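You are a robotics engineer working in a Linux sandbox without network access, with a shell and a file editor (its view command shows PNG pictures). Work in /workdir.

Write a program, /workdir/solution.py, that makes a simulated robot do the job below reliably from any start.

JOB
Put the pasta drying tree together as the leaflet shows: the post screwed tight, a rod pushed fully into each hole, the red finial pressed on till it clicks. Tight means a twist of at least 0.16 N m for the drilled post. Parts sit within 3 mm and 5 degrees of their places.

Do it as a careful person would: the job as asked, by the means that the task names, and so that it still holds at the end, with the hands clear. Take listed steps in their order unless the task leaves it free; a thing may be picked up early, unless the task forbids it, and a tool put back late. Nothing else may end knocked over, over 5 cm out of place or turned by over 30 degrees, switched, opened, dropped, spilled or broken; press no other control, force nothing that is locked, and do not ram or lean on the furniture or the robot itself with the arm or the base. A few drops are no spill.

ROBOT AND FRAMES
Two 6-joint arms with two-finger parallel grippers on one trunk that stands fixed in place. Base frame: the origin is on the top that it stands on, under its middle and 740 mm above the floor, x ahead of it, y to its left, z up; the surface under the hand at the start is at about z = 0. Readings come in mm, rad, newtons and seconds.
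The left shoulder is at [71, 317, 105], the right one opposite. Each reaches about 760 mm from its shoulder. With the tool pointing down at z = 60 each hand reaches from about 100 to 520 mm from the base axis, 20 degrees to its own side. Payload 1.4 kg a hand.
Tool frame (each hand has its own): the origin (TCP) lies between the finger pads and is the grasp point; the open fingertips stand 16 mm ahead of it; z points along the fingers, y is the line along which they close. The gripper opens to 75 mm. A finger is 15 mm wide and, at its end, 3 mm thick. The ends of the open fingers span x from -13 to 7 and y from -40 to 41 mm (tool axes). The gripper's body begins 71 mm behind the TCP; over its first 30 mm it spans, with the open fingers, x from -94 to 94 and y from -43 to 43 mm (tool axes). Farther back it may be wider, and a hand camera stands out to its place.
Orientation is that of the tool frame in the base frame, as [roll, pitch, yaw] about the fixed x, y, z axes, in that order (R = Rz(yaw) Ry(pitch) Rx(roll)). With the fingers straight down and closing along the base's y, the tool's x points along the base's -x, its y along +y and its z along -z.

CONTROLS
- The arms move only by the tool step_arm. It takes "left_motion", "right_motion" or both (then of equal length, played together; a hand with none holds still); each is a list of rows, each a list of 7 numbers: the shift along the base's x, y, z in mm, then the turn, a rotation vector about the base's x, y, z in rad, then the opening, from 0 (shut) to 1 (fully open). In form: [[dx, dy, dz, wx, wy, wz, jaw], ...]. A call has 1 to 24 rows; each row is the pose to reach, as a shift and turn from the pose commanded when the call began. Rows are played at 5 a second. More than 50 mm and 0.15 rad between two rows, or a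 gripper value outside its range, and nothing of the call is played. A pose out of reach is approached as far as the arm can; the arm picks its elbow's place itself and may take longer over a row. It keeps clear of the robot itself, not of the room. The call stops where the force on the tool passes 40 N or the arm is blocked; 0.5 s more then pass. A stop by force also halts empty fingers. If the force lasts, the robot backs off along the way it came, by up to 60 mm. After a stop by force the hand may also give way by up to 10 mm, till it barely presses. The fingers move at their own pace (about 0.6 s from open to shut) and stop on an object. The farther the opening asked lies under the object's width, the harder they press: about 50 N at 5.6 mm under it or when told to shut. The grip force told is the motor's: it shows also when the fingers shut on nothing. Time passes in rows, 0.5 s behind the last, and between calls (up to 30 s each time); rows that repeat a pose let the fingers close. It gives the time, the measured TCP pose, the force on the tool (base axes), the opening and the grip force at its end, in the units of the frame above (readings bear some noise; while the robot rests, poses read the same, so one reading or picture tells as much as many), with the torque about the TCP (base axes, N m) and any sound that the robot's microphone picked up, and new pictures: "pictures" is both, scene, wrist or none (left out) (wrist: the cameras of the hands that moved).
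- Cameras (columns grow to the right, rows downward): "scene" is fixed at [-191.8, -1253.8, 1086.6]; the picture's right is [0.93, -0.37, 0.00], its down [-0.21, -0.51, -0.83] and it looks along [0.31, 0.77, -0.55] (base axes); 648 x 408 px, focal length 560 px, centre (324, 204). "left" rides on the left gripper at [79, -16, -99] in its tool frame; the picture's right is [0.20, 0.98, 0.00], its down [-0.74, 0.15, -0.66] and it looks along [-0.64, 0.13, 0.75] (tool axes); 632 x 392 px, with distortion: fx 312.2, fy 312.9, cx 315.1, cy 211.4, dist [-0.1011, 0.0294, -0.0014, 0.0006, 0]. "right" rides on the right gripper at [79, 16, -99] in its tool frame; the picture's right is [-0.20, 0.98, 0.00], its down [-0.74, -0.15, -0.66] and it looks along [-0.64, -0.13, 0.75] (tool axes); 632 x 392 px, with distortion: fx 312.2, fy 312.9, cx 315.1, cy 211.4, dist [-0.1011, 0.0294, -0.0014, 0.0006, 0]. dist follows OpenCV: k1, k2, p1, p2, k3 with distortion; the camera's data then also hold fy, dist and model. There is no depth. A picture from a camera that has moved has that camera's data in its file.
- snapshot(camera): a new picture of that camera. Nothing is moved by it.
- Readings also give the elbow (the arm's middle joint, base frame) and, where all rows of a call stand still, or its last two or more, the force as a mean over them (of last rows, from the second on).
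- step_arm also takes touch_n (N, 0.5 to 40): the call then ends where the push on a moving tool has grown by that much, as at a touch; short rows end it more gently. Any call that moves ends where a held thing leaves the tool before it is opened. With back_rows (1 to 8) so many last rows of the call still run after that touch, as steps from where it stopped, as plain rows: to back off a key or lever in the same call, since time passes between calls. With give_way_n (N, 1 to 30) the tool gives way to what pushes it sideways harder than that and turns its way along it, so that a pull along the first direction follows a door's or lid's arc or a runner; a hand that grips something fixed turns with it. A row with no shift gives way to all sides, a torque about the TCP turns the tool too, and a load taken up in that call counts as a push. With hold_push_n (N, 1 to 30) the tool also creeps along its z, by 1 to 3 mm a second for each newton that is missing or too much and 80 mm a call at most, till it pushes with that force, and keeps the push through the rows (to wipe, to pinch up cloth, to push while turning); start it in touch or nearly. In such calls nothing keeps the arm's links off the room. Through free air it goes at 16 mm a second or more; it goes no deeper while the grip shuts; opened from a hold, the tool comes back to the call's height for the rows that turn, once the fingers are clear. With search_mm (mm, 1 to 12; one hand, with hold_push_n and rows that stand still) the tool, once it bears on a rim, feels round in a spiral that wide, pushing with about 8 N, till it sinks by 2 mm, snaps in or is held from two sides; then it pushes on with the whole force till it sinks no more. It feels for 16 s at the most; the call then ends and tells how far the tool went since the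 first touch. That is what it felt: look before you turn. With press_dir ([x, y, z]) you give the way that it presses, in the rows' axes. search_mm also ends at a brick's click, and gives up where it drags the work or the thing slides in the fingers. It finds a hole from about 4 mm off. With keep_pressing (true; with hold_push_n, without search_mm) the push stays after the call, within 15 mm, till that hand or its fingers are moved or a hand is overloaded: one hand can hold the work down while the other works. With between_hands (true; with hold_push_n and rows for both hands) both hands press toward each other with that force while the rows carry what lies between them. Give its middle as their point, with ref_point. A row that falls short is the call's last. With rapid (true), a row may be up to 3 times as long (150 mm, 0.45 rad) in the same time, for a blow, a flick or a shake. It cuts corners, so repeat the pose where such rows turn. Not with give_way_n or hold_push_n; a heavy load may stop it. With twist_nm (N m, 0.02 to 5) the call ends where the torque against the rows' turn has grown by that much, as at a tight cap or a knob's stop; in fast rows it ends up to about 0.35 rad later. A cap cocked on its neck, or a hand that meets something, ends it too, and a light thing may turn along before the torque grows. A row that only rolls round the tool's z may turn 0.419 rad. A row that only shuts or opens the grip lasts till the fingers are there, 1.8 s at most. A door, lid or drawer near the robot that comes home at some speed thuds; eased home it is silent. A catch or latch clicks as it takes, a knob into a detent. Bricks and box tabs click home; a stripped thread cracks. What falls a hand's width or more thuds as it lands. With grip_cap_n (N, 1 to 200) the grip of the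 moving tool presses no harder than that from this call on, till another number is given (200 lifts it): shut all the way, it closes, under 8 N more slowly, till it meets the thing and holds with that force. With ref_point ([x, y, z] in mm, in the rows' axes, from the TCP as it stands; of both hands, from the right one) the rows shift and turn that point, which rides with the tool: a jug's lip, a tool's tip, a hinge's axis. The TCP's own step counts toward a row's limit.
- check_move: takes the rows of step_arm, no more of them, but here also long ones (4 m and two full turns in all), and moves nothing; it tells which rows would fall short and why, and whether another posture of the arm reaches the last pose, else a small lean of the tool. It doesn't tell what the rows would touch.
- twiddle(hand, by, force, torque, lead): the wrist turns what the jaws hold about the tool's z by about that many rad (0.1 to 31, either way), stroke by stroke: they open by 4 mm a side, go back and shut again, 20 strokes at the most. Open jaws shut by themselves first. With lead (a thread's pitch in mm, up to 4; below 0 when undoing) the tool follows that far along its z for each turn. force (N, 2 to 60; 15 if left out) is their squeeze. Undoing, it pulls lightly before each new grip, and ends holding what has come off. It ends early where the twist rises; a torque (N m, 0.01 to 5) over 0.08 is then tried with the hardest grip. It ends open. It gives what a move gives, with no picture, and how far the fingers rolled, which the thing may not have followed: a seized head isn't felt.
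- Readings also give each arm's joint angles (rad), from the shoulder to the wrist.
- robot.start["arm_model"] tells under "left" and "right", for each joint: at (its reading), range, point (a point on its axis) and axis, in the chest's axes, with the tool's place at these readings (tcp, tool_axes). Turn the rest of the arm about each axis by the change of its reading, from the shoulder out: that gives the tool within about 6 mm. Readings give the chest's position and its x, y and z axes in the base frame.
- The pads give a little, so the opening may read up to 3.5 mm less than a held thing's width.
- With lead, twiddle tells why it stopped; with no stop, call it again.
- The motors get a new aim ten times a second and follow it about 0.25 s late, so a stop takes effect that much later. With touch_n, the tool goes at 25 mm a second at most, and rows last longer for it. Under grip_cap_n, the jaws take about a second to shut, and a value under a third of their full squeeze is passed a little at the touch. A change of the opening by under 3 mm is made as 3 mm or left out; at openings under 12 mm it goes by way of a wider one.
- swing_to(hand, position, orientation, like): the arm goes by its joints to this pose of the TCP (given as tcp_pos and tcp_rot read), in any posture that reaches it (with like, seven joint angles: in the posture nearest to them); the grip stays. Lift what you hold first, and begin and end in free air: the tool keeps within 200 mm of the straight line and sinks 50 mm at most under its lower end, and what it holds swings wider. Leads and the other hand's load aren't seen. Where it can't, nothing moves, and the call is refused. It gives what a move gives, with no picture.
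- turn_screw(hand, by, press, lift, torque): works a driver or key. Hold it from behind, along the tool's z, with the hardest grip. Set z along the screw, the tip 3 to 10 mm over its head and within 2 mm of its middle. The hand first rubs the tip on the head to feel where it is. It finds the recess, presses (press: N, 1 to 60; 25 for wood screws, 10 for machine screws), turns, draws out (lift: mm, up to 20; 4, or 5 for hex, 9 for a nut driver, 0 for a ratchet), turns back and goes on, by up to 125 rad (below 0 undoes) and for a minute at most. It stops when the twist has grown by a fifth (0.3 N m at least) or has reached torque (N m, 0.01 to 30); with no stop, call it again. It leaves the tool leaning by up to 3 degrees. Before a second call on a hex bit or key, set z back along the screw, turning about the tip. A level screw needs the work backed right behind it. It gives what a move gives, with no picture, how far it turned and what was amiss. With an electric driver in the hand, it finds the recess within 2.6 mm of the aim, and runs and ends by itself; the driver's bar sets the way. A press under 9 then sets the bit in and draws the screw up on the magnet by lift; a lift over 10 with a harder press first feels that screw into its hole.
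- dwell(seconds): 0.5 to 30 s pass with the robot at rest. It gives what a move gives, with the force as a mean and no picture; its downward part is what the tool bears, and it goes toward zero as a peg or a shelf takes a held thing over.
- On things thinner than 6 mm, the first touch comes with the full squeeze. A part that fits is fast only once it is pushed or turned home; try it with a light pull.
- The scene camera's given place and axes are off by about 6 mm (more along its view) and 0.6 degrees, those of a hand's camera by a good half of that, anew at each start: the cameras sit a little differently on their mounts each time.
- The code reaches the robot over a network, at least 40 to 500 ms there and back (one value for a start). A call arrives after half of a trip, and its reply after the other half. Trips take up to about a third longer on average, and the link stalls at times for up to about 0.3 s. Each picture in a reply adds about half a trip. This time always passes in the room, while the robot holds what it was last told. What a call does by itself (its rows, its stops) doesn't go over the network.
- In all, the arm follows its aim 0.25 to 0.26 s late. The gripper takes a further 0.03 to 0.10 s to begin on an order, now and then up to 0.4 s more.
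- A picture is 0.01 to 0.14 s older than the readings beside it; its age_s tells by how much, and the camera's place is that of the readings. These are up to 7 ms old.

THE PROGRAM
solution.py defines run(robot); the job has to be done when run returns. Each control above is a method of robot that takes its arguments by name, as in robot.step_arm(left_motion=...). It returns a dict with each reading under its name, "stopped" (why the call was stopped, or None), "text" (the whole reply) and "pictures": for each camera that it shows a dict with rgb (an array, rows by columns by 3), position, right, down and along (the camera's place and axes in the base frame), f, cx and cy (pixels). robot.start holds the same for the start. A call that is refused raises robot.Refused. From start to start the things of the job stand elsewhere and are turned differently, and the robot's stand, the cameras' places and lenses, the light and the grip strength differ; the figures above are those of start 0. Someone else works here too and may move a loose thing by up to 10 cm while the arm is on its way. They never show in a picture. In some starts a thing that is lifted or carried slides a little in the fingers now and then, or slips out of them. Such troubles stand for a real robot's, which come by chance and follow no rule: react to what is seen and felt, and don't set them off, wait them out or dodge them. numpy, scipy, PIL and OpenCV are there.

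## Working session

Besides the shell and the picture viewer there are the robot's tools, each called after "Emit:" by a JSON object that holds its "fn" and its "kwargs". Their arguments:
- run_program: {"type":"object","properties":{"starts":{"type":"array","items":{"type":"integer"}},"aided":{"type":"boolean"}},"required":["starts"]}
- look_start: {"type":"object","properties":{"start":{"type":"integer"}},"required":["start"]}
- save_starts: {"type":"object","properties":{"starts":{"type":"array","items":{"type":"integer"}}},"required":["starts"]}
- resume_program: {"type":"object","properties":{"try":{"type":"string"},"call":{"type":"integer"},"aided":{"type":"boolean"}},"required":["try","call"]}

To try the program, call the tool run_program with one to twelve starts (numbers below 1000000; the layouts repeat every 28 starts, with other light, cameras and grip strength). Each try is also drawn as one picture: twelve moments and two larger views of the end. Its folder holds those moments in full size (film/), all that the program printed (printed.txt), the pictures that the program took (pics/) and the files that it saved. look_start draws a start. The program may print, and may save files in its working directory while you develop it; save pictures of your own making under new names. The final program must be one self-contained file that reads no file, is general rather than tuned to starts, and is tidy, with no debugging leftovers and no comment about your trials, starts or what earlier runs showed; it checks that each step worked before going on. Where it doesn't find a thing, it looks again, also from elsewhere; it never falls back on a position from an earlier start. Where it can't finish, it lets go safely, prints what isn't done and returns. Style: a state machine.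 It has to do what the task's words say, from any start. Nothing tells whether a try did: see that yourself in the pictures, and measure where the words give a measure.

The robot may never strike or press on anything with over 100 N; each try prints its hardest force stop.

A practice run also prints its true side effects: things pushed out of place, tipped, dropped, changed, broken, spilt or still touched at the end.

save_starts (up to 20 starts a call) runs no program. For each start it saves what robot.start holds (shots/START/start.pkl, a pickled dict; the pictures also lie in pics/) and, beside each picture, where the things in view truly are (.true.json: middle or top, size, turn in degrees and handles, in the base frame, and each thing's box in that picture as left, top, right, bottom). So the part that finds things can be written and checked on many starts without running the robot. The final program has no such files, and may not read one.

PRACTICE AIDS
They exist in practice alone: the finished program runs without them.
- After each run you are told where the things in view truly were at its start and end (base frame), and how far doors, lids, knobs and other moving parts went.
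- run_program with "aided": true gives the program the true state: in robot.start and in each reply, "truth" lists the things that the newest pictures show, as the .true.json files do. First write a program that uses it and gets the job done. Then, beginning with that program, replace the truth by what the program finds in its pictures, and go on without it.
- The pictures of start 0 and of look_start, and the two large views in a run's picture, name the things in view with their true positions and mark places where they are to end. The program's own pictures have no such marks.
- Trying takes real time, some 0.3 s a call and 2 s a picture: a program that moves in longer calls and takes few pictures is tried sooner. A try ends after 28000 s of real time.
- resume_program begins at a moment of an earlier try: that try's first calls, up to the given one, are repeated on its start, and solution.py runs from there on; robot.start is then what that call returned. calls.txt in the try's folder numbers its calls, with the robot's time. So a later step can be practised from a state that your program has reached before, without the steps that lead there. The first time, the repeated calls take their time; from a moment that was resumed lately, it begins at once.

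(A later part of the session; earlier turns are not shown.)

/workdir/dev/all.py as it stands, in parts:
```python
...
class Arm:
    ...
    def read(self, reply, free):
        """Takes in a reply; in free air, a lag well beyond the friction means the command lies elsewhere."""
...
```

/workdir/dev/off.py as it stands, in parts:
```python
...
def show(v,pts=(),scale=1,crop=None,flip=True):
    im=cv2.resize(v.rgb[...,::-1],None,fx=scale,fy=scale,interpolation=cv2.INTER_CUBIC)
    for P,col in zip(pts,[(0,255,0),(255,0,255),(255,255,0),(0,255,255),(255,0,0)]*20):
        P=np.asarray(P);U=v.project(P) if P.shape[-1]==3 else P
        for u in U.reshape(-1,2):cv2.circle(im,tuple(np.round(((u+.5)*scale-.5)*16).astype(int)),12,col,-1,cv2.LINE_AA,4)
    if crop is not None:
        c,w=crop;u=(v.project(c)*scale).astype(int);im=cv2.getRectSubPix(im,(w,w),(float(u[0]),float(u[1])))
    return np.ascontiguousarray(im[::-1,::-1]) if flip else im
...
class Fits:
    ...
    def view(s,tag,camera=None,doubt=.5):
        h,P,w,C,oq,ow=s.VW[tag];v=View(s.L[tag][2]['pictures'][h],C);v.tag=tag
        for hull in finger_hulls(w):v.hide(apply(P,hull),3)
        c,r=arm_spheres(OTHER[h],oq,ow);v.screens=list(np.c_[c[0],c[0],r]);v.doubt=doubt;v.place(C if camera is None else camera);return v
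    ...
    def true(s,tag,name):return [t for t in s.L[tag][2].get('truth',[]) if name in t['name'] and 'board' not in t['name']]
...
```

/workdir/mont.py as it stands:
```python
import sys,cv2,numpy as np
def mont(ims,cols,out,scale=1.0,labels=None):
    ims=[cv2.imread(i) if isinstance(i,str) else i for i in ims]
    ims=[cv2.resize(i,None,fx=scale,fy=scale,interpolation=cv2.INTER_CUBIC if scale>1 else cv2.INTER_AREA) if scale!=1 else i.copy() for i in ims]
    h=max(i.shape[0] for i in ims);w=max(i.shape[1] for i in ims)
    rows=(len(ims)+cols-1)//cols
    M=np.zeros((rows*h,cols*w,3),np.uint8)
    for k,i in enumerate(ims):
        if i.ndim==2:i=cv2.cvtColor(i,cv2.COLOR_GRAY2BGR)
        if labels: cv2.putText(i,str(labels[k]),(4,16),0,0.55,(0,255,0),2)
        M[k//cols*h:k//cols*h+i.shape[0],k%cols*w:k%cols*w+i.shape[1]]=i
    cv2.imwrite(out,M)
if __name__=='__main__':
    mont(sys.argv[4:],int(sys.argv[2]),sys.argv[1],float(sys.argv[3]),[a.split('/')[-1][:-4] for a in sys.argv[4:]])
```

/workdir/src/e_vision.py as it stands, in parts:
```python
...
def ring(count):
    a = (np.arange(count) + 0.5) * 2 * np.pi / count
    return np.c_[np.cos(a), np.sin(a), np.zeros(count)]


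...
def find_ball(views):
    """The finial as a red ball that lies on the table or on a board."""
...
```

```bash
cd /workdir && sed -n 140,445p src/e_vision.py
```

```text
BALL = Part("finial", ball_outline)
FINIAL = Part("finial", finial_outline, capsule(np.zeros(3), -3 * EZ, BALL_RADIUS), 0.0, 34.5, 0.2)


# ---------------------------------------------------- fitting parts to edges

CLEAR_EDGE = 0.5


def tint(colour):
    """Log ratios of green to red and blue to green, which shading changes little."""
    return np.diff(np.log(colour + 8), axis=-1)


def common_shift(score, steps, normal, span):
    """The offsets that one shift of the whole outline gives, where the most edges lie under it."""
    wide = ndimage.uniform_filter1d(ndimage.maximum_filter1d(np.minimum(score, 0.3), 3 + 2 * int(span / 8), 1), 3, 1)
    axis = np.arange(-np.floor(span), span + 0.01)
    shifts = np.stack(np.meshgrid(axis, axis), -1).reshape(-1, 2)
    shifts = shifts[norm(shifts, axis=1) <= span]
    offsets = shifts @ normal.T
    index = np.clip(np.round(2 * (offsets - steps[0])).astype(int), 0, len(steps) - 1)
    total = wide[np.arange(len(normal)), index].sum(1) * (1 - 0.15 * (shifts ** 2).sum(1) / span ** 2)
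    return offsets[total.argmax()]


def edge_offsets(view, outline, reach, bright, screens):
    """Looks across an outline for the true edge.

    Returns the points seen, their normals in the picture, the offsets in pixels and how distinct each edge is."""
    points = outline[:, 0]
    uv = view.project(points)
    normal = unit(view.project(points + 0.1 * unit(outline[:, 1])) - uv)[:, ::-1] * [1, -1]
    normal *= np.sign(((view.project(points + 0.1 * unit(outline[:, 2])) - uv) * normal).sum(1))[:, None]
    seen = view.sees(uv) & view.sees(uv + 3 * normal) & view.sees(uv - 3 * normal) & ~hidden(view.eye, points, screens)
    points, uv, normal = points[seen], uv[seen], normal[seen]
    if len(points) < 6:
        return points[:0], normal[:0], np.zeros(0), np.zeros(0)
    scale = view.f[0] / np.maximum((points - view.eye) @ view.camera[:3, 2], 30)
    span = np.clip(reach * scale, 1.5, 36)[:, None]
    steps = np.arange(-np.ceil(span.max()) - 3, np.ceil(span.max()) + 3.1, 0.5)
    line = uv[:, None] + steps[:, None] * normal[:, None]
    profile = sum(view.sample(line + s * (normal[:, None, ::-1] * [1, -1])) for s in (-1, 0, 1)) / 3
    inside = np.median(tint(view.sample(uv - normal * np.maximum(2.5, 4 * scale)[:, None])), 0)
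    alike = np.exp(-((tint(profile) - inside) ** 2).sum(-1) / (2 * (0.1 + 0.2 * abs(inside[0])) ** 2))
    light = np.log(profile[..., :2].sum(-1) + 30)
    inner, outer = slice(0, -10), slice(10, None)
    jump = norm(profile[:, 3:-7] - profile[:, 7:-3], axis=-1) / np.sqrt(profile.mean((1, 2))[:, None] + 20) / 10
    fitting = 0.1 + 0.1 * alike[:, inner] + np.maximum(alike[:, inner] - alike[:, outer], 0)
    fitting += bright * np.clip(light[:, inner] - light[:, outer], 0, 0.5) * (0.5 + 0.5 * alike[:, inner])
    steps, row = steps[5:-5], np.arange(len(points))
    sharp = np.maximum(jump - 0.7 * ndimage.median_filter(jump, (1, 21), mode="nearest"), 0) if len(steps) > 21 else jump
    score = np.sqrt(sharp) * fitting * view.sees(line[:, outer]) * view.sees(line[:, inner])
    centre = 0.0
    if np.median(span) > 5:
        centre, span = common_shift(score, steps, normal, np.median(span))[:, None], 1.5 + span / 4
    score = score * np.exp(-0.5 * ((steps - centre) / span) ** 2) * (abs(steps - centre) <= span)
    best = score.argmax(1)
    distinct = np.clip(score[row, best] / 0.15, 0, 1)
    near = np.clip(best[:, None] + np.arange(-2, 3), 1, len(steps) - 2)
    best = near[row, jump[row[:, None], near].argmax(1)]
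    a, b, c = (jump[row, best + i] for i in (-1, 0, 1))
    return points, normal, steps[best] + 0.5 * np.clip((c - a) / np.maximum(2 * (2 * b - a - c), 1e-6), -1, 1), distinct


def end_offsets(view, T, reach, screens):
    """Follows a rod towards its upper end, up to the first clear edge across it. Returns what edge_offsets does."""
    eye, axis = apply(inv(T), view.eye) - EZ * ROD_LENGTH / 2, T[:3, 2]
    out = np.array([level(heading(eye) + a) for a in np.linspace(-0.7, 0.7, 9)])
    arcs = apply(T, (ROD_RADIUS - 0.3) * np.array([out, -out[::-1] if eye[2] > 0 else out]) + (ROD_LENGTH / 2 - 0.3) * EZ)
    arcs = arcs[:, view.sees(view.project(arcs[1])) & ~hidden(view.eye, arcs[1] - 3 * axis, screens)]
    points, uv = arcs[1], view.project(arcs)
    if len(points) < 5 or norm(unit(eye)[:2]) < 0.25:
        return points[:0], uv[0, :0], np.zeros(0), np.zeros(0)
    normal = unit(view.project(arcs + axis) - uv)
    span = max(3.0, reach * view.f[0] / max((points[0] - view.eye) @ view.camera[:3, 2], 30))
    steps = np.arange(-np.ceil(span) - 8, span + 4, 0.5)
    lines = uv[:, :, None] + steps[:, None] * normal[:, :, None]
    shown = ndimage.minimum_filter1d(view.sees(lines), 9, 2)
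    slope = ndimage.gaussian_filter(np.sqrt(view.sample(lines) + 5), (0, 0.7, 1.8, 0), order=(0, 0, 1, 0), mode="nearest")
    near, far = (np.sqrt(norm(slope, axis=-1)) * shown).sum(1) / np.maximum(shown.sum(1), 5)
    clear = np.minimum([near, far], 0.8 * CLEAR_EDGE + 0.2 * np.array([near, far]))
    score = [0.3, 0.7] @ clear - 0.9 * np.r_[np.full(7, np.inf), np.maximum.accumulate(clear[0])[:-7]] - 0.06 * (steps / span) ** 2
    score[(far < ndimage.maximum_filter1d(far, 9)) | (abs(steps) > span)] = -1
    best = score[1:-1].argmax() + 1
    a, b, c = far[best - 1:best + 2]
    offset = steps[best] + 0.5 * np.clip((c - a) / max(2 * (2 * b - a - c), 1e-6), -1, 1)
    return points, normal[1], np.full(len(points), offset), np.full(len(points), np.clip(score[best] / 0.1, 0, 2))


class Body:
    """Something whose pose is to be fitted: a part, or a hand with its views.

    spread is how far off T may be, or how far it may have slipped on its carrier: shifts and turns about
    a point, in its own axes. A pinched rod's sides lie where the holding hand's camera expects them.
    After the fit, share and count tell how many of its edge points agree."""

    def __init__(self, part, T, spread, about=(0, 0, 0), views=(), carrier=None, pinched=False):
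        self.part, self.T, self.about, self.pinched = part, T, np.asarray(about, float), pinched
        self.spread = np.maximum(np.broadcast_to(spread, 6), 1e-5)
        self.views = [copy.copy(view) for view in views]
        self.moved_by = [self] + (carrier.moved_by if carrier else [])
        self.share, self.count = 0.0, 0

    def plain(self, share=0.6, count=20):
        return self.share > share and self.count >= count

    def move(self, M):
        self.T = M @ self.T
        for view in self.views:
            view.place(M @ view.camera)

    def motion(self, points):
        """How points that ride on it move with each of its six freedoms: an array (n, 6, 3)."""
        axes = np.broadcast_to(self.T[:3, :3].T, (len(points), 3, 3))
        return np.concatenate([axes, np.cross(axes, (points - apply(self.T, self.about))[:, None])], 1)


def relative_motion(bodies, part, base, points):
    return np.concatenate([((b in part.moved_by) - (b in base.moved_by)) * b.motion(points) for b in bodies], 1)


def edge_equations(bodies, reach, end_reach):
    """For each edge point: offset, weight, scale, noise, body, outline and how the offset follows each freedom."""
    found = []
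    for (i, body), base in itertools.product(enumerate(bodies), bodies):
        for view in base.views if body.part else ():
            screens = view.screens + [c for b in bodies if b.part and b is not body for c in b.part.capsules(b.T)]
            outline = moved_outline(body.T, body.part.outline(apply(inv(body.T), view.eye)))
            pinched = body.pinched and norm(view.eye - apply(body.T, body.about)) < 150
            pieces = [edge_offsets(view, outline, min(reach, 1.5) if pinched else reach, body.part.bright * (not pinched), screens)]
            if body.part is ROD and end_reach:
                pieces += [end_offsets(view.unmasked() if pinched else view, T, end_reach, screens) for T in (body.T, body.T @ FLIP)]
            for points, normal, offset, distinct in (piece for piece in pieces if len(piece[0])):
                slope = ((view.project(points[:, None] + 0.05 * np.eye(3)) - view.project(points)[:, None]) *
                         normal[:, None]).sum(-1) / 0.05
                rows = np.einsum("nij,nj->ni", relative_motion(bodies, body, base, points), slope)
                scale = norm(slope, axis=1)
                found.append(np.c_[offset, distinct, scale, np.hypot(0.6, view.doubt * scale),
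                                   np.tile([i, len(found)], (len(rows), 1)), rows])
    return found


def fit_together(bodies, reaches):
    """Moves the bodies until their outlines lie on the edges in the views.

    Blur and shading swell or shrink an outline a little, so each has that freedom too."""
    spread = np.concatenate([b.spread for b in bodies])
    x = np.zeros(len(spread))
    for reach in reaches:
        found = edge_equations(bodies, reach, min(reaches[0], 2.5 * reach) * (reach < reaches[0]))
        if not found:
            break
        table, swell = np.vstack(found), np.zeros(len(found))
        offset, weight, scale, noise, owner, outline = table[:, :6].T
        J = np.c_[table[:, 6:], outline[:, None] == np.arange(len(found))]
        prior, dx = np.diag(np.r_[spread, swell + 0.6] ** -2), np.zeros(J.shape[1])
        for wide in (reach, reach / 2, reach / 4, reach / 8, 0, 0):
            miss = (offset - J @ dx) / np.hypot(noise, wide * scale)
            w = weight / noise ** 2 / (1 + (miss / 1.5) ** 2) ** 2 / 4
            dx = np.linalg.solve(J.T @ (w[:, None] * J) + prior, J.T @ (w * offset) - prior @ np.r_[x, swell])
        x += dx[:len(x)]
        moves = {b: b.T @ shifted(turned(np.eye(4), rot(d[3:]), b.about), d[:3]) @ inv(b.T)
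                 for b, d in zip(bodies, dx[:len(x)].reshape(-1, 6))}
        for i, body in enumerate(bodies):
            agree = ((abs(miss) < 2) & (weight > 0.3))[owner == i]
            body.count, body.share = int(agree.sum()), agree.sum() / max(len(agree), 1)
            for mover in body.moved_by:
                body.move(moves[mover])


def fit_widely(bodies, reaches, shifts):
    """Fits from one shifted start after another till the first body agrees well; the best fit stays."""
    starts, root, results = [body.T for body in bodies], bodies[0].moved_by[-1], []
    for shift in [np.zeros(3), *shifts]:
        for body, T in zip(bodies, starts):
            body.move(shifted(T, shift * (root in body.moved_by)) @ inv(body.T))
        fit_together(bodies, reaches)
        results.append([(body.T, body.share, body.count) for body in bodies])
        if bodies[0].plain(0.88):
            break
    for body, (T, share, count) in zip(bodies, max(results, key=lambda result: sum(s * c for _, s, c in result))):
        body.move(T @ inv(body.T))
        body.share, body.count = share, count


def trusted(*views):
    return Body(None, np.eye(4), 0, views=views)


def loose(view):
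    """A view as a body, free to move as far as two readings of an arm's pose can disagree."""
    body = Body(None, view.camera, [2.5, 2.5, 2.5, 0.01, 0.01, 0.01], views=[view])
    body.views[0].doubt = 0.15
    return body


def fit(views, part, T, spread, reaches=(6, 4, 2, 1.5), about=(0, 0, 0)):
    body = Body(part, T, spread, about)
    fit_together([body, trusted(*views)], reaches)
    return body


# ------------------------------------------------- finding parts on the table

def ramp(x, a, b):
    return np.clip((x - a) / (b - a), 0, 1)


def stained(colour):
    """How much a colour looks like the orange wood of the foot and the post."""
    t = tint(colour)
    return ramp(t[..., 0], -0.33, -0.45) * ramp(t[..., 1] - 0.15 * t[..., 0], 0.0, -0.08)


def red(colour):
    t = tint(colour)
    return ramp(t[..., 0], -0.45, -0.7) * ramp(t[..., 1] - 0.7 * t[..., 0], 0.14, 0.26)


def vote(views, points, measure, least=1.0):
    """The mean of a measure of colour over the views that see each point."""
    total, count = np.zeros(points.shape[:-1]), np.zeros(points.shape[:-1])
    for view in views:
        uv = view.project(points)
        seen = view.sees(uv)
        total += seen * measure(view.sample(uv))
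        count += seen
    return total / np.maximum(count, least)


def table_grid(step, z, middle=(420, 0), half=(400, 860)):
    x, y = np.meshgrid(*(m + np.arange(-h, h + 0.1, step) for m, h in zip(middle, half)), indexing="ij")
    return np.stack([x, y, np.full(x.shape, float(z))], -1)


def disc(radius):
    a = np.arange(-int(radius), int(radius) + 1)
    mask = (np.hypot(a, a[:, None]) <= radius).astype(float)
    return mask / mask.sum()


def peaks(score, size, floor, most):
    found = np.argwhere((score == ndimage.maximum_filter(score, size)) & (score > floor))
    return [tuple(i) for i in sorted(found, key=lambda i: -score[tuple(i)])[:most]]


def find_foot(views):
    grid = table_grid(5, FOOT_HEIGHT)
    wood = vote(views, grid, stained, min(2, len(views)))
    score = 2 * cv2.filter2D(wood, -1, disc(17)) - 1.3 * cv2.filter2D(wood, -1, disc(24))
    fits = [fit(views, FOOT, pose(p=grid[i]), [20, 20, 6, 0.015, 0.015, 0], (16, 10, 5, 3, 2))
            for i in peaks(score, 21, 0.25, 4)]
    return max((f for f in fits if f.share > 0.45 and f.count > 25), key=lambda f: f.count * f.share, default=None)


def foot_grain(view, T, screens):
    """The fine pattern of the foot's top face, by radius and degree; 0 where it is hidden."""
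    points = T[:3, 3] + np.multiply.outer(np.arange(30, 76), ring(360))
    uv = view.project(points)
    seen = view.sees(uv) & ~hidden(view.eye, points, view.screens + screens) & (stained(view.sample(uv)) > 0.1)
    light = np.log(view.sample(uv).sum(-1) + 30)
    fine, coarse = (ndimage.gaussian_filter(light, size, mode=("nearest", "wrap")) for size in (1, 3))
    return np.clip(fine - coarse, -0.03, 0.03) * ndimage.minimum_filter(seen, 13, mode=("nearest", "wrap"))


def grain_turn(before, after):
    """How far the foot has plainly turned clockwise between two pictures of its grain, and how well they match."""
    turns = np.arange(-20, 150)
    pairs = ((before, np.roll(after, turn, 1)) for turn in turns)
    alike = [(a * b).sum() / np.sqrt((a[b != 0] ** 2).sum() * (b[a != 0] ** 2).sum() + 0.01) for a, b in pairs]
    #: max(alike) < 0.6 and say('  grain', turns[np.argmax(alike)], max(alike), alike[20], (before != 0).mean())
    plain = max(alike) > max(0.35, 0.2 + max(a for a, turn in zip(alike, turns) if abs(turn) < 9))
    return plain * turns[np.argmax(alike)] * DEG, max(alike)


def hole_contrast(views, T, turns, holes):
    """For each turn of the post about its axis, how well dark spots lie where its holes would be."""
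    around = np.add.outer(turns, np.array(holes) * HOLE_STEP)[..., None] + np.array([0, 0.15, -0.15, 0, 0, 0, 0])
    z = (FIRST_HOLE + np.array(holes) * HOLE_RISE)[:, None] + np.array([0, 0, 0, 3, -3, 12, -12])
    out = np.stack([np.cos(around), np.sin(around), 0 * around], -1)
    points = apply(T, POST_RADIUS * out + z[..., None] * EZ)
    total = np.zeros(len(turns))
    for view in views:
        uv = view.project(points)
        light = np.log(view.sample(uv)[..., 0] + 8)
        facing = ramp((unit(view.eye - points[:, :, 0]) * (out[:, :, 0] @ T[:3, :3].T)).sum(-1), 0.3, 0.6)
        dark = np.clip(light[..., 5:].min(-1) - light[..., :5].mean(-1), 0, 0.8) - 0.15
        total += (dark * facing * view.sees(uv).all(-1) * ~hidden(view.eye, points[:, :, 0], view.screens)).sum(1)
    return total


def with_holes(views, T, filled=0, swing=np.pi):
    """The post turned about its axis so that its holes and rods lie where the views show them, and how well they do."""
    turns = np.arange(-swing, swing, 1.2 * DEG if filled else 3 * DEG)
    contrast = hole_contrast(views, T, turns, range(filled, HOLES))
    for k in range(filled):
        ways = np.array([level(turn + k * HOLE_STEP) for turn in turns]) @ T[:3, :3].T
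        total, count = rod_contrast(views, apply(T, hole_mouth(k)[2] * EZ) + np.multiply.outer(np.arange(30, 155, 12), ways), ways)
        contrast += (total - 0.02 * count).sum(0) / 2
    return contrast.max(), T @ pose(rot(EZ * turns[(contrast - 0.1 * abs(turns) / swing).argmax()]))


def bar(length, width, a):
    r = np.arange(-34, 35)
    along, across = r[:, None] * np.cos(a) + r * np.sin(a), r * np.cos(a) - r[:, None] * np.sin(a)
```

```bash
cd /workdir && cat dev/job.py; cat oo; cat dev/off.py | head -90; ls runs | tail -12
```

```text
LOG = []; FORCE0 = 0; SKIP_RODS = 0; STOP = None; FIRST = None
def _tracer(J):
    """Logs chosen locals whenever chosen lines have run."""
    import sys, linecache
def _wrap(cls, name, after):
    f = getattr(cls, name)
    def g(s, *a, **k):
        r = f(s, *a, **k); after(s, r, *a, **k); return r
    setattr(cls, name, g)
def _n(rig): return rig.robot.first + len(rig.robot.log) - 1
_fit = fit_together; FITS = []; _J = []
def fit_together(bodies, reaches):
    import sys
    caller = sys._getframe(1); who = caller.f_code.co_name
    if who in ('fit', 'fit_widely'): caller = caller.f_back; who = caller.f_code.co_name
    if who in ('find_foot', 'find_lying_post', 'rod_from_streak', 'find_ball', '<listcomp>'): return _fit(bodies, reaches)
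    T0 = [b.T for b in bodies]; pre = [(b.part and b.part.name, b.T, b.spread, b.about, [(v.tag, v.camera, v.doubt) for v in b.views], [bodies.index(m) for m in b.moved_by]) for b in bodies]
    _fit(bodies, reaches)
    FITS.append(dict(n=_n(_J[0].rig), who=who, pre=pre, filled=_J[0].filled, reaches=reaches, T=[b.T for b in bodies], q=[(b.share, b.count) for b in bodies],
                     pics=[(v.tag, [v.project(moved_outline(b.T, b.part.outline(apply(inv(b.T), v.eye)))[:, 0]).astype(np.float32) for b in bodies if b.part]) for c in bodies for v in c.views]))
    if not QUIET: _tell(who, bodies, T0)
QUIET = []; _wide = fit_widely
def fit_widely(bodies, reaches, shifts):
    import sys
    T0 = [b.T for b in bodies]; QUIET.append(1); n = len(FITS); _wide(bodies, reaches, shifts); QUIET.clear()
    del FITS[n + 1:]; FITS[-1].update(who=sys._getframe(1).f_code.co_name, T=[b.T for b in bodies], q=[(b.share, b.count) for b in bodies], pics=[(v.tag, [v.project(moved_outline(b.T, b.part.outline(apply(inv(b.T), v.eye)))[:, 0]).astype(np.float32) for b in bodies if b.part]) for c in bodies for v in c.views])
    _tell(sys._getframe(1).f_code.co_name, bodies, T0)
def _tell(who, bodies, T0):
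    if V > 2 or min([b.share for b in bodies if b.part][:1]) < .7: say('   fit', _n(_J[0].rig), who, *['%s %.2f/%d %s' % (b.part.name, b.share, b.count, apply(b.T, b.about) - apply(T, b.about)) for b, T in zip(bodies, T0) if b.part][:2])
_look = Rig.look; VIEWS = {}
def _look2(s, hand, margin=3):
    v = _look(s, hand, margin); v.tag = len(s.robot.log) - 1; o = s.arms[OTHER[hand]]; VIEWS[v.tag] = (hand, s.arms[hand].pose, s.arms[hand].width, v.camera, o.q, o.width); return v
Rig.look = _look2
_wrap(Rig, 'creep', lambda s, r, hand, T, out, point: V > 2 and say('   creep', _n(s), apply(s.arms[hand].pose, point) - apply(T, point)))
_wrap(TreeWork, 'stroke', lambda s, r, hand, plan, *a, **k: V > 1 + (not s.tight) and say('  stroke', _n(s.rig), hand, np.r_[plan[0], plan[1]] * [1 / DEG, 1, 1 / DEG, 1]))
_wrap(Hands, 'close_on', lambda s, r, hand, part, T, g: V > 2 and say('   closed', _n(s.rig), hand, part.name, s.arms[hand].width, (inv(T) @ s.arms[hand].pose)[:3, 3]))
def last_true(J, *names):
    r = next((r for k, _, r in J.rig.robot.log[::-1] if k == 'snapshot'), {})
    return [(t['name'][-4:], t['centre'], t.get('yaw'), t.get('tilt')) for t in r.get('truth', []) if any(n in t['name'] for n in names) and 'board' not in t['name']]
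def experiment(robot, J):
    if J is None: J = Job(robot); J.state = 'survey'
    _J.append(J); J.state = FIRST or J.state
    try:
        for i in range(600):
            if J.state is None or (STOP and i and STOP(J)): break
            t = time.process_time(); name = J.state
            nxt = J.step(getattr(J, name)) if hasattr(J, 'step') else getattr(J, name)()
            J.state = nxt and nxt.__name__
            if SKIP_RODS and J.state == 'turn_tree': J.state = 'press_finial' if J.crowned else 'pass_finial' if J.carrier(FINIAL) else 'fetch_finial'
            keep('cp_%d_%s' % (_n(J.rig), J.state), J); say('>', name, _n(J.rig), 't%d' % J.rig.reply['time'], 'r%d' % (time.time() - robot.t0))
    finally:
        pickle.dump((FITS, VIEWS), open('fits.pkl', 'wb'))
V = 2
#!/bin/bash
# oo [run] : very compact log
cd /workdir; ./o $1 | grep -v "^ stroke\|^ left \|^ plan\|^ screwed\|^> check\|^ grain\|^ post \|^ finial -\?[0-9]\|^$\|^ press [0-9.]* \[.*\] \[\]" | sed 's/ H \[.*//; s/needed.*proud//' | awk '/^ off/{printf " %s x%d", $1, NF-1; next} /^ push/{printf "%s", $0; next} {print}' | cut -c1-230
import sys,glob,pickle,time,os
sys.path.insert(0,'/workdir')
exec(compile(''.join(open(f).read() for f in sorted(glob.glob('/workdir/src/[a-z]_*.py'))),'/workdir/dev/all.py','exec'))
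open('/workdir/dev/all.py','w').write(''.join(open(f).read() for f in sorted(glob.glob('/workdir/src/[a-z]_*.py'))))
from mont import mont
np.set_printoptions(precision=1,suppress=True,linewidth=170)
def load_log(run,rgb=True):
    L=pickle.load(open(f'/workdir/runs/{run}/log.pkl','rb'))
    for c in('left','right','scene') if rgb else ():
        P=[r['pictures'][c] for _,_,r in L if c in r['pictures']];F=sorted(glob.glob(f'/workdir/runs/{run}/pics/*_{c}.png'),key=lambda f:int(os.path.basename(f).split('_')[0]))
        if len(P)!=len(F):print('pics mismatch',c,len(P),len(F))
        for p,f in zip(P[::-1],F[::-1]):p['rgb']=cv2.imread(f)[...,::-1]
    return L
class Replay:
    Refused=RuntimeError
    def __init__(s,L):s.L=L;s.i=0;s.start=L[0][2]
    def __getattr__(s,k):
        def f(**a):
            s.i+=1;assert s.L[s.i][0]==k,(s.i,k,s.L[s.i][0]);return s.L[s.i][2]
        return f
def truth(L,upto=None):
    T={}
    for _,_,r in L[:upto]:
        for t in r.get('truth',[]):T[(t['name'],tuple(t.get('centre',[0])))]=t
    return list(T.values())
def show(v,pts=(),scale=1,crop=None,flip=True):
    im=cv2.resize(v.rgb[...,::-1],None,fx=scale,fy=scale,interpolation=cv2.INTER_CUBIC)
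    for P,col in zip(pts,[(0,255,0),(255,0,255),(255,255,0),(0,255,255),(255,0,0)]*20):
        P=np.asarray(P);U=v.project(P) if P.shape[-1]==3 else P
        for u in U.reshape(-1,2):cv2.circle(im,tuple(np.round(((u+.5)*scale-.5)*16).astype(int)),12,col,-1,cv2.LINE_AA,4)
    if crop is not None:
        c,w=crop;u=(v.project(c)*scale).astype(int);im=cv2.getRectSubPix(im,(w,w),(float(u[0]),float(u[1])))
    return np.ascontiguousarray(im[::-1,::-1]) if flip else im
def surveyed(run):
    f=f'/workdir/dev/cache_{run}.pkl';L=load_log(run)
    rig=Rig(Replay(L));shots=survey(rig);views=[s[3] for s in shots]
    if not os.path.exists(f):
        D=calibrate({h:a.model for h,a in rig.arms.items()},shots)[1];pickle.dump(([v.camera for v in views],D),open(f,'wb'))
    C,D=pickle.load(open(f,'rb'))
    for v,c in zip(views,C):v.place(c)
    return L,views,D
def align(A,B):
    A,B=np.array(A),np.array(B);R=Rotation.align_vectors(B-B.mean(0),A-A.mean(0))[0].as_matrix();return pose(R,B.mean(0)-R@A.mean(0))
exec(open('/workdir/dev/rec.py').read())
def kept(run,name):return thaw(open(glob.glob(f'/workdir/runs/{run}/*{name}.frz')[0],'rb').read())
def trace(run,h,a,b,cmd=None):
    L=load_log(run,False);C=pose_read(h,L[0][2]) if cmd is None else cmd
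    for i,(n,A,r) in enumerate(L[:b+1]):
        if n!='step_arm':continue
        if h+'_motion' in A:m=np.array(A[h+'_motion'][-1]);C=pose(rot(m[3:6])@C[:3,:3],C[:3,3]+m[:3])
        if i>=a:
            q=joints_read(h,r);tau=jacobian(h,q).T@np.r_[np.array(r[h+'_force'])/1000,r[h+'_ft_torque']]
            print(i,len(A.get(h+'_motion',[])),'q',(q*1000).round().astype(int),'lag',((ik(h,C)-q)*1000).round().astype(int),'tau/K',(-tau/STIFFNESS*1000).round().astype(int),r[h+'_grip_width'],extra(r))
def refine_dims(sets,outline,names,about=(0,0,0),bright=0.,spread=[2,2,2,.01,.01,.02],rounds=4):
    G=globals();items=[[v,T] for V,T in sets for v in V]
    for it in range(rounds):
        H=np.diag([1/(0.1 if 'STEP' in n or 'TILT' in n else 3.)**2 for n in names]);g=np.zeros(len(names));res=[]
        for v,T0 in items:
            v.doubt=0;f=fit([v],outline,T0,spread,(3,1.5,1),bright,about);T=f.T
            if f.count<20:continue
            P=lambda:moved_outline(T,outline(apply(inv(T),v.eye)));O=P();pts,nrm,off,w=edge_offsets(v,O,1.5,bright);i=cdist(pts,O[:,0]).argmin(1)
            cols=[]
            for n in names:
                G[n]+=1e-5;cols.append(((v.project(P()[i,0])-v.project(pts))*nrm).sum(1)/1e-5);G[n]-=1e-5
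            s=((v.project(pts[:,None]+.05*T[:3,:3].T)-v.project(pts)[:,None])*nrm[:,None]).sum(-1)/.05;B=np.c_[s,np.cross(apply(inv(T),pts)-about,s)];A=np.array(cols).T
            w=w/(1+(off/.7)**2)**2/.5**2;Hb=np.linalg.inv(B.T@(w[:,None]*B)+np.diag(np.array(spread)**-2.));C=A.T@(w[:,None]*B)
            H+=A.T@(w[:,None]*A)-C@Hb@C.T;g+=A.T@(w*off)-C@Hb@(B.T@(w*off))*0;res+=list(abs(off))
        d=np.linalg.solve(H,g)
        for n,x in zip(names,d):G[n]+=0.7*x
    print('res',np.median(res),{n:(round(G[n]/(DEG if 'STEP' in n or 'TILT' in n else 1),2).item(),round(s,3).item()) for n,s in zip(names,np.sqrt(np.diag(np.linalg.inv(H))))})
class Fits:
    def __init__(s,run):s.L=load_log(run);s.F,s.VW=pickle.load(open(f'/workdir/runs/{run}/fits.pkl','rb'))
    def view(s,tag,camera=None,doubt=.5):
        h,P,w,C,oq,ow=s.VW[tag];v=View(s.L[tag][2]['pictures'][h],C);v.tag=tag
        for hull in finger_hulls(w):v.hide(apply(P,hull),3)
        c,r=arm_spheres(OTHER[h],oq,ow);v.screens=list(np.c_[c[0],c[0],r]);v.doubt=doubt;v.place(C if camera is None else camera);return v
    def bodies(s,f):
        B=[]
        for name,T,sp,ab,vs,mv in f['pre']:
            B.append(Body({'rod':ROD,'foot':FOOT,'finial':FINIAL,'post':drilled(range(f['filled'],HOLES)),None:None}[name],T,sp,ab,[s.view(*v) for v in vs]))
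        for b,p in zip(B,f['pre']):b.moved_by=[B[i] for i in p[5]]
        return B
    def true(s,tag,name):return [t for t in s.L[tag][2].get('truth',[]) if name in t['name'] and 'board' not in t['name']]
def draw(B,scale=1,crop=None):
    return [show(v,[moved_outline(b.T,b.part.outline(apply(inv(b.T),v.eye)))[:,0] for b in B if b.part],scale,crop,False) for c in B for v in c.views]
032_start17
032_start7
033_start12
033_start16
033_start19
034_start12
035_start12
036_start12
037_start12
038_start2
038_start44
038_start45
```

```bash
cd /workdir && for r in 038_start44 038_start2; do echo == $r; sed -n '/> retighten/,$p' runs/$r/printed.txt | grep -v "^Trouble" | cut -c1-210 | head -70; done
```

```text
== 038_start44
== 038_start2
```

```bash
cd /workdir && cat o; ls runs/038_start44 | head -20; ./oo 038_start44 | sed -n '/> retighten/,$p' | head -50
```

```text
#!/bin/bash
# o [run] : compact log; state lines are folded
cd /workdir; n=${1:-$(ls runs | tail -1 | cut -d_ -f1)}
for r in runs/${n}*; do echo "== $r"; (grep -v "Warning\|^  \|^Trouble" $r/printed.txt | head -30; cat $r/out.txt) 2>/dev/null | sed 's/\. / /g; s/\.0\b//g; s/  */ /g; s/np.float64//g; s/\[ /[/g; s/ \]/]/g' | tr -d "'," | awk '/^>/{last=$0; if($2=="check_rod"||$2=="screw_post"||$2=="survey")print; next} /^ off/{o=o" "$3","$4","$5":"$7; k=$2; next} {if(o!=""){print " off" k o; o=""} print} END{print o; print last}' | cut -c1-${W:-260}; done; date
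calls.txt
cp_207_find_tree.frz
cp_213_turn_tree.frz
cp_242_find_tree.frz
cp_247_fetch_rod.frz
cp_247_turn_tree.frz
cp_252_pass_rod.frz
cp_261_hold_post.frz
cp_261_pass_rod.frz
cp_266_start_rod.frz
cp_277_push_rod.frz
cp_288_check_rod.frz
cp_290_turn_tree.frz
cp_301_fetch_rod.frz
cp_306_pass_rod.frz
cp_315_hold_post.frz
cp_315_pass_rod.frz
cp_319_start_rod.frz
cp_327_push_rod.frz
cp_339_check_rod.frz
```

```bash
cd /workdir && for r in 038_start44 038_start2; do echo == $r; sed -n '/> retighten/,$p' runs/$r/out.txt | tr -d "',"| sed 's/  */ /g' | cut -c1-190 | head -48; done
```

```text
== 038_start44
> retighten 804 t1859 r3180
> find_tree 811 t1878 r3194
 finial [544.6 207.1 12.5] tilt 0.68 [(nial [561.0 188.0 18.0] -112.0 0)]
> fetch_finial 826 t1917 r3228
> pass_finial 836 t1941 r3257
> pass_finial 846 t1963 r3285
> pass_finial 846 t1963 r3285
 TROUBLE 852 the posts top isnt seen [(set_finial 2549) (enter 1804) (measure 2542)]
> set_finial 852 t1980 r3306
> recover 854 t1987 r3313
> find_tree 858 t1997 r3332
> pass_finial 858 t1997 r3332
 TROUBLE 862 the posts top isnt seen [(set_finial 2549) (enter 1804) (measure 2542)]
> set_finial 862 t2008 r3345
> recover 864 t2015 r3352
> find_tree 869 t2028 r3370
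> pass_finial 869 t2028 r3370
 TROUBLE 873 the posts top isnt seen [(set_finial 2549) (enter 1804) (measure 2542)]
> set_finial 873 t2036 r3380
> recover 875 t2043 r3386
> find_tree 879 t2055 r3405
> pass_finial 879 t2055 r3405
 TROUBLE 883 the posts top isnt seen [(set_finial 2549) (enter 1804) (measure 2542)]
> set_finial 883 t2065 r3417
> recover 890 t2087 r3456
> find_tree 894 t2095 r3464
 TROUBLE 902 the right arm cant reach [(fetch_finial 2484) (look_at 1634) (go 1607)]
> fetch_finial 902 t2118 r3484
> recover 904 t2127 r3490
> find_tree 911 t2146 r3505
 TROUBLE 918 the right arm cant reach [(fetch_finial 2484) (look_at 1634) (go 1607)]
> fetch_finial 918 t2168 r3525
> recover 920 t2177 r3530
> find_tree 925 t2193 r3543
 TROUBLE 941 the right arm cant reach [(fetch_finial 2484) (look_at 1634) (go 1607)]
> fetch_finial 941 t2240 r3588
> recover 943 t2248 r3593
> find_tree 948 t2262 r3605
 TROUBLE 955 the right arm cant reach [(fetch_finial 2484) (look_at 1634) (go 1607)]
> fetch_finial 955 t2285 r3624
> give_up 956 t2292 r3628
== 038_start2
> retighten 796 t1559 r2631
> find_tree 802 t1574 r2643
 finial [511.3 187.6 23.8] tilt 0.45 [(nial [513.0 195.0 26.0] 10.0 0)]
> fetch_finial 815 t1599 r2666
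> pass_finial 824 t1618 r2689
> pass_finial 834 t1638 r2716
> pass_finial 834 t1638 r2716
 TROUBLE 840 the posts top isnt seen [(set_finial 2549) (enter 1804) (measure 2542)]
> set_finial 840 t1652 r2732
> recover 842 t1658 r2737
> find_tree 846 t1665 r2752
> pass_finial 846 t1665 r2752
 fit 850 measure post 0.35/7 [ 4.8 -5.7 6.4] foot 0.00/0 [ 6.8 -5.3 6.4]
 TROUBLE 850 the posts top isnt seen [(set_finial 2549) (enter 1804) (measure 2542)]
> set_finial 850 t1675 r2764
> recover 852 t1680 r2769
 fit 856 see_tree post 0.34/59 [1.1 0.3 2.9] foot 0.52/49 [1. 0.1 3. ]
 TROUBLE 856 the tree isnt where it was [(find_tree 2257) (see_tree 1916)]
> find_tree 856 t1687 r2779
> recover 858 t1693 r2785
 STOP 901 [the right wrist leant on something up to 12 N stops so far: 1 stopped in row 6 (right hand): the arm was blocked (hand on something outside); the commanded pose is now the measure
 TROUBLE 901 a move ended early (stopped in row 6 (right hand): the arm was blocked (hand on something outside); the commanded pose is now the measured one) [(find_tree 2251) (search 1650) (
> find_tree 901 t1763 r2934
 TROUBLE 902 row 2 steps farther than a row can; nothing moved [(recover 2650) (shake_down 719) (play 651) (f 2706) (call 68) (_answer 54)]
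> recover 902 t1765 r2941
 TROUBLE 904 row 2 steps farther than a row can; nothing moved [(recover 2650) (shake_down 719) (play 651) (f 2706) (call 68) (_answer 54)]
> recover 904 t1770 r2955
 TROUBLE 906 row 2 steps farther than a row can; nothing moved [(recover 2650) (shake_down 719) (play 651) (f 2706) (call 68) (_answer 54)]
> recover 906 t1774 r2968
 TROUBLE 908 row 2 steps farther than a row can; nothing moved [(recover 2650) (shake_down 719) (play 651) (f 2706) (call 68) (_answer 54)]
> recover 908 t1778 r2981
> give_up 916 t1802 r3033
```

```bash
cd /workdir && cat > dev/t48.py <<'E'
exec(open('/workdir/dev/off.py').read())
X=Fits('038_start44')
for tag in sorted(X.VW):
    if 884<tag<920: print(tag, X.VW[tag][0], X.VW[tag][3][:3,3], [(t['name'][-6:],t['centre']) for n in ('finial','post') for t in X.true(tag,n)])
V=[X.view(t) for t in sorted(X.VW) if 894<t<=902]
b=find_ball(V[:3]);print(b.T[:3,3],b.share,b.count)
cv2.imwrite('/tmp/a.png',np.hstack([show(v,[b.T[:3,3]+18*ring(12)],.8,flip=False) for v in V[:3]]))
E
python3 dev/t48.py; sed -n '/^def find_ball/,/^def with_collar/p' src/e_vision.py
```

```text
892 left [235.7 180.6 280. ] [('finial', [438.0, -18.0, 18.0]), ('d post', [322.0, -99.0, 168.0])]
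894 left [ 84.4  -2.7 332.2] [('finial', [438.0, -18.0, 18.0]), ('d post', [322.0, -99.0, 168.0])]
897 right [ 299.3 -225.5  241.6] [('finial', [438.0, -18.0, 18.0]), ('d post', [322.0, -99.0, 168.0])]
899 right [118.  -60.  352.5] [('finial', [438.0, -18.0, 18.0]), ('d post', [322.0, -99.0, 168.0])]
902 right [ 265.4 -241.4  216.7] [('finial', [438.0, -18.0, 18.0]), ('d post', [322.0, -99.0, 168.0])]
908 left [307.2 167.7 305.7] [('finial', [438.0, -18.0, 18.0]), ('d post', [322.0, -99.0, 168.0])]
911 left [ 95.6  60.5 294.1] [('finial', [438.0, -18.0, 18.0]), ('d post', [322.0, -99.0, 168.0])]
914 right [ 293.8 -272.3  235.9] [('finial', [438.0, -18.0, 18.0]), ('d post', [322.0, -99.0, 168.0])]
916 right [145.6 -67.  341.3] [('finial', [438.0, -18.0, 18.0]), ('d post', [322.0, -99.0, 168.0])]
918 right [ 305.5 -270.7  233.7] [('finial', [438.0, -18.0, 18.0]), ('d post', [322.0, -99.0, 168.0])]
[431.7  -0.9  13.2] 0.8611111111111112 93
def find_ball(views):
    """The finial as a red ball that lies on the table or on a board."""
    guesses = []
    for view in views:
        mask = cv2.morphologyEx((red(cv2.blur(view.colour, (3, 3))) > 0.5).astype(np.uint8), cv2.MORPH_OPEN, np.ones((3, 3)))
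        for blob in cv2.findContours(mask, cv2.RETR_EXTERNAL, cv2.CHAIN_APPROX_NONE)[0]:
            if len(blob) > 20:
                middle = view.on_plane(np.array(cv2.minEnclosingCircle(blob)[0]), 22)
                size = norm(np.cross(view.rays(blob[:, 0]), middle - view.eye), axis=1)
                if 13 < size.max() < 28 and norm(middle[:2]) < 1100:
                    guesses.append((size.std() + norm(middle - view.eye) / 100, middle))
    fits, tried = [], []
    for _, middle in sorted(guesses, key=lambda g: g[0]):
        if len(tried) < 12 and all(norm(middle - other) > 10 for other in tried):
            tried.append(middle)
            near = nearest_views(views, middle + 18 * ring(6), 8)
            ball = fit(near, BALL, pose(p=middle), [20, 20, 8, 0, 0, 0], (10, 6, 3, 2))
            centre = ball.T[:3, 3]
            rings = [(v, centre + np.multiply.outer([10, 27], ring(16) @ frame_along(v.eye - centre).T)) for v in near]
            counts = sum(v.sees(v.project(p)).sum(1) for v, p in rings) + np.full(2, 1e-6)
            within, beyond = sum(vote([v], p, red).sum(1) for v, p in rings) / counts
            if within - beyond > 0.55 and ball.share > 0.45 and ball.count > 14 and 5 < centre[2] < 60:
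                fits.append(ball)
    return max(fits, key=lambda f: f.count * f.share, default=None)


def with_collar(views, centre):
```

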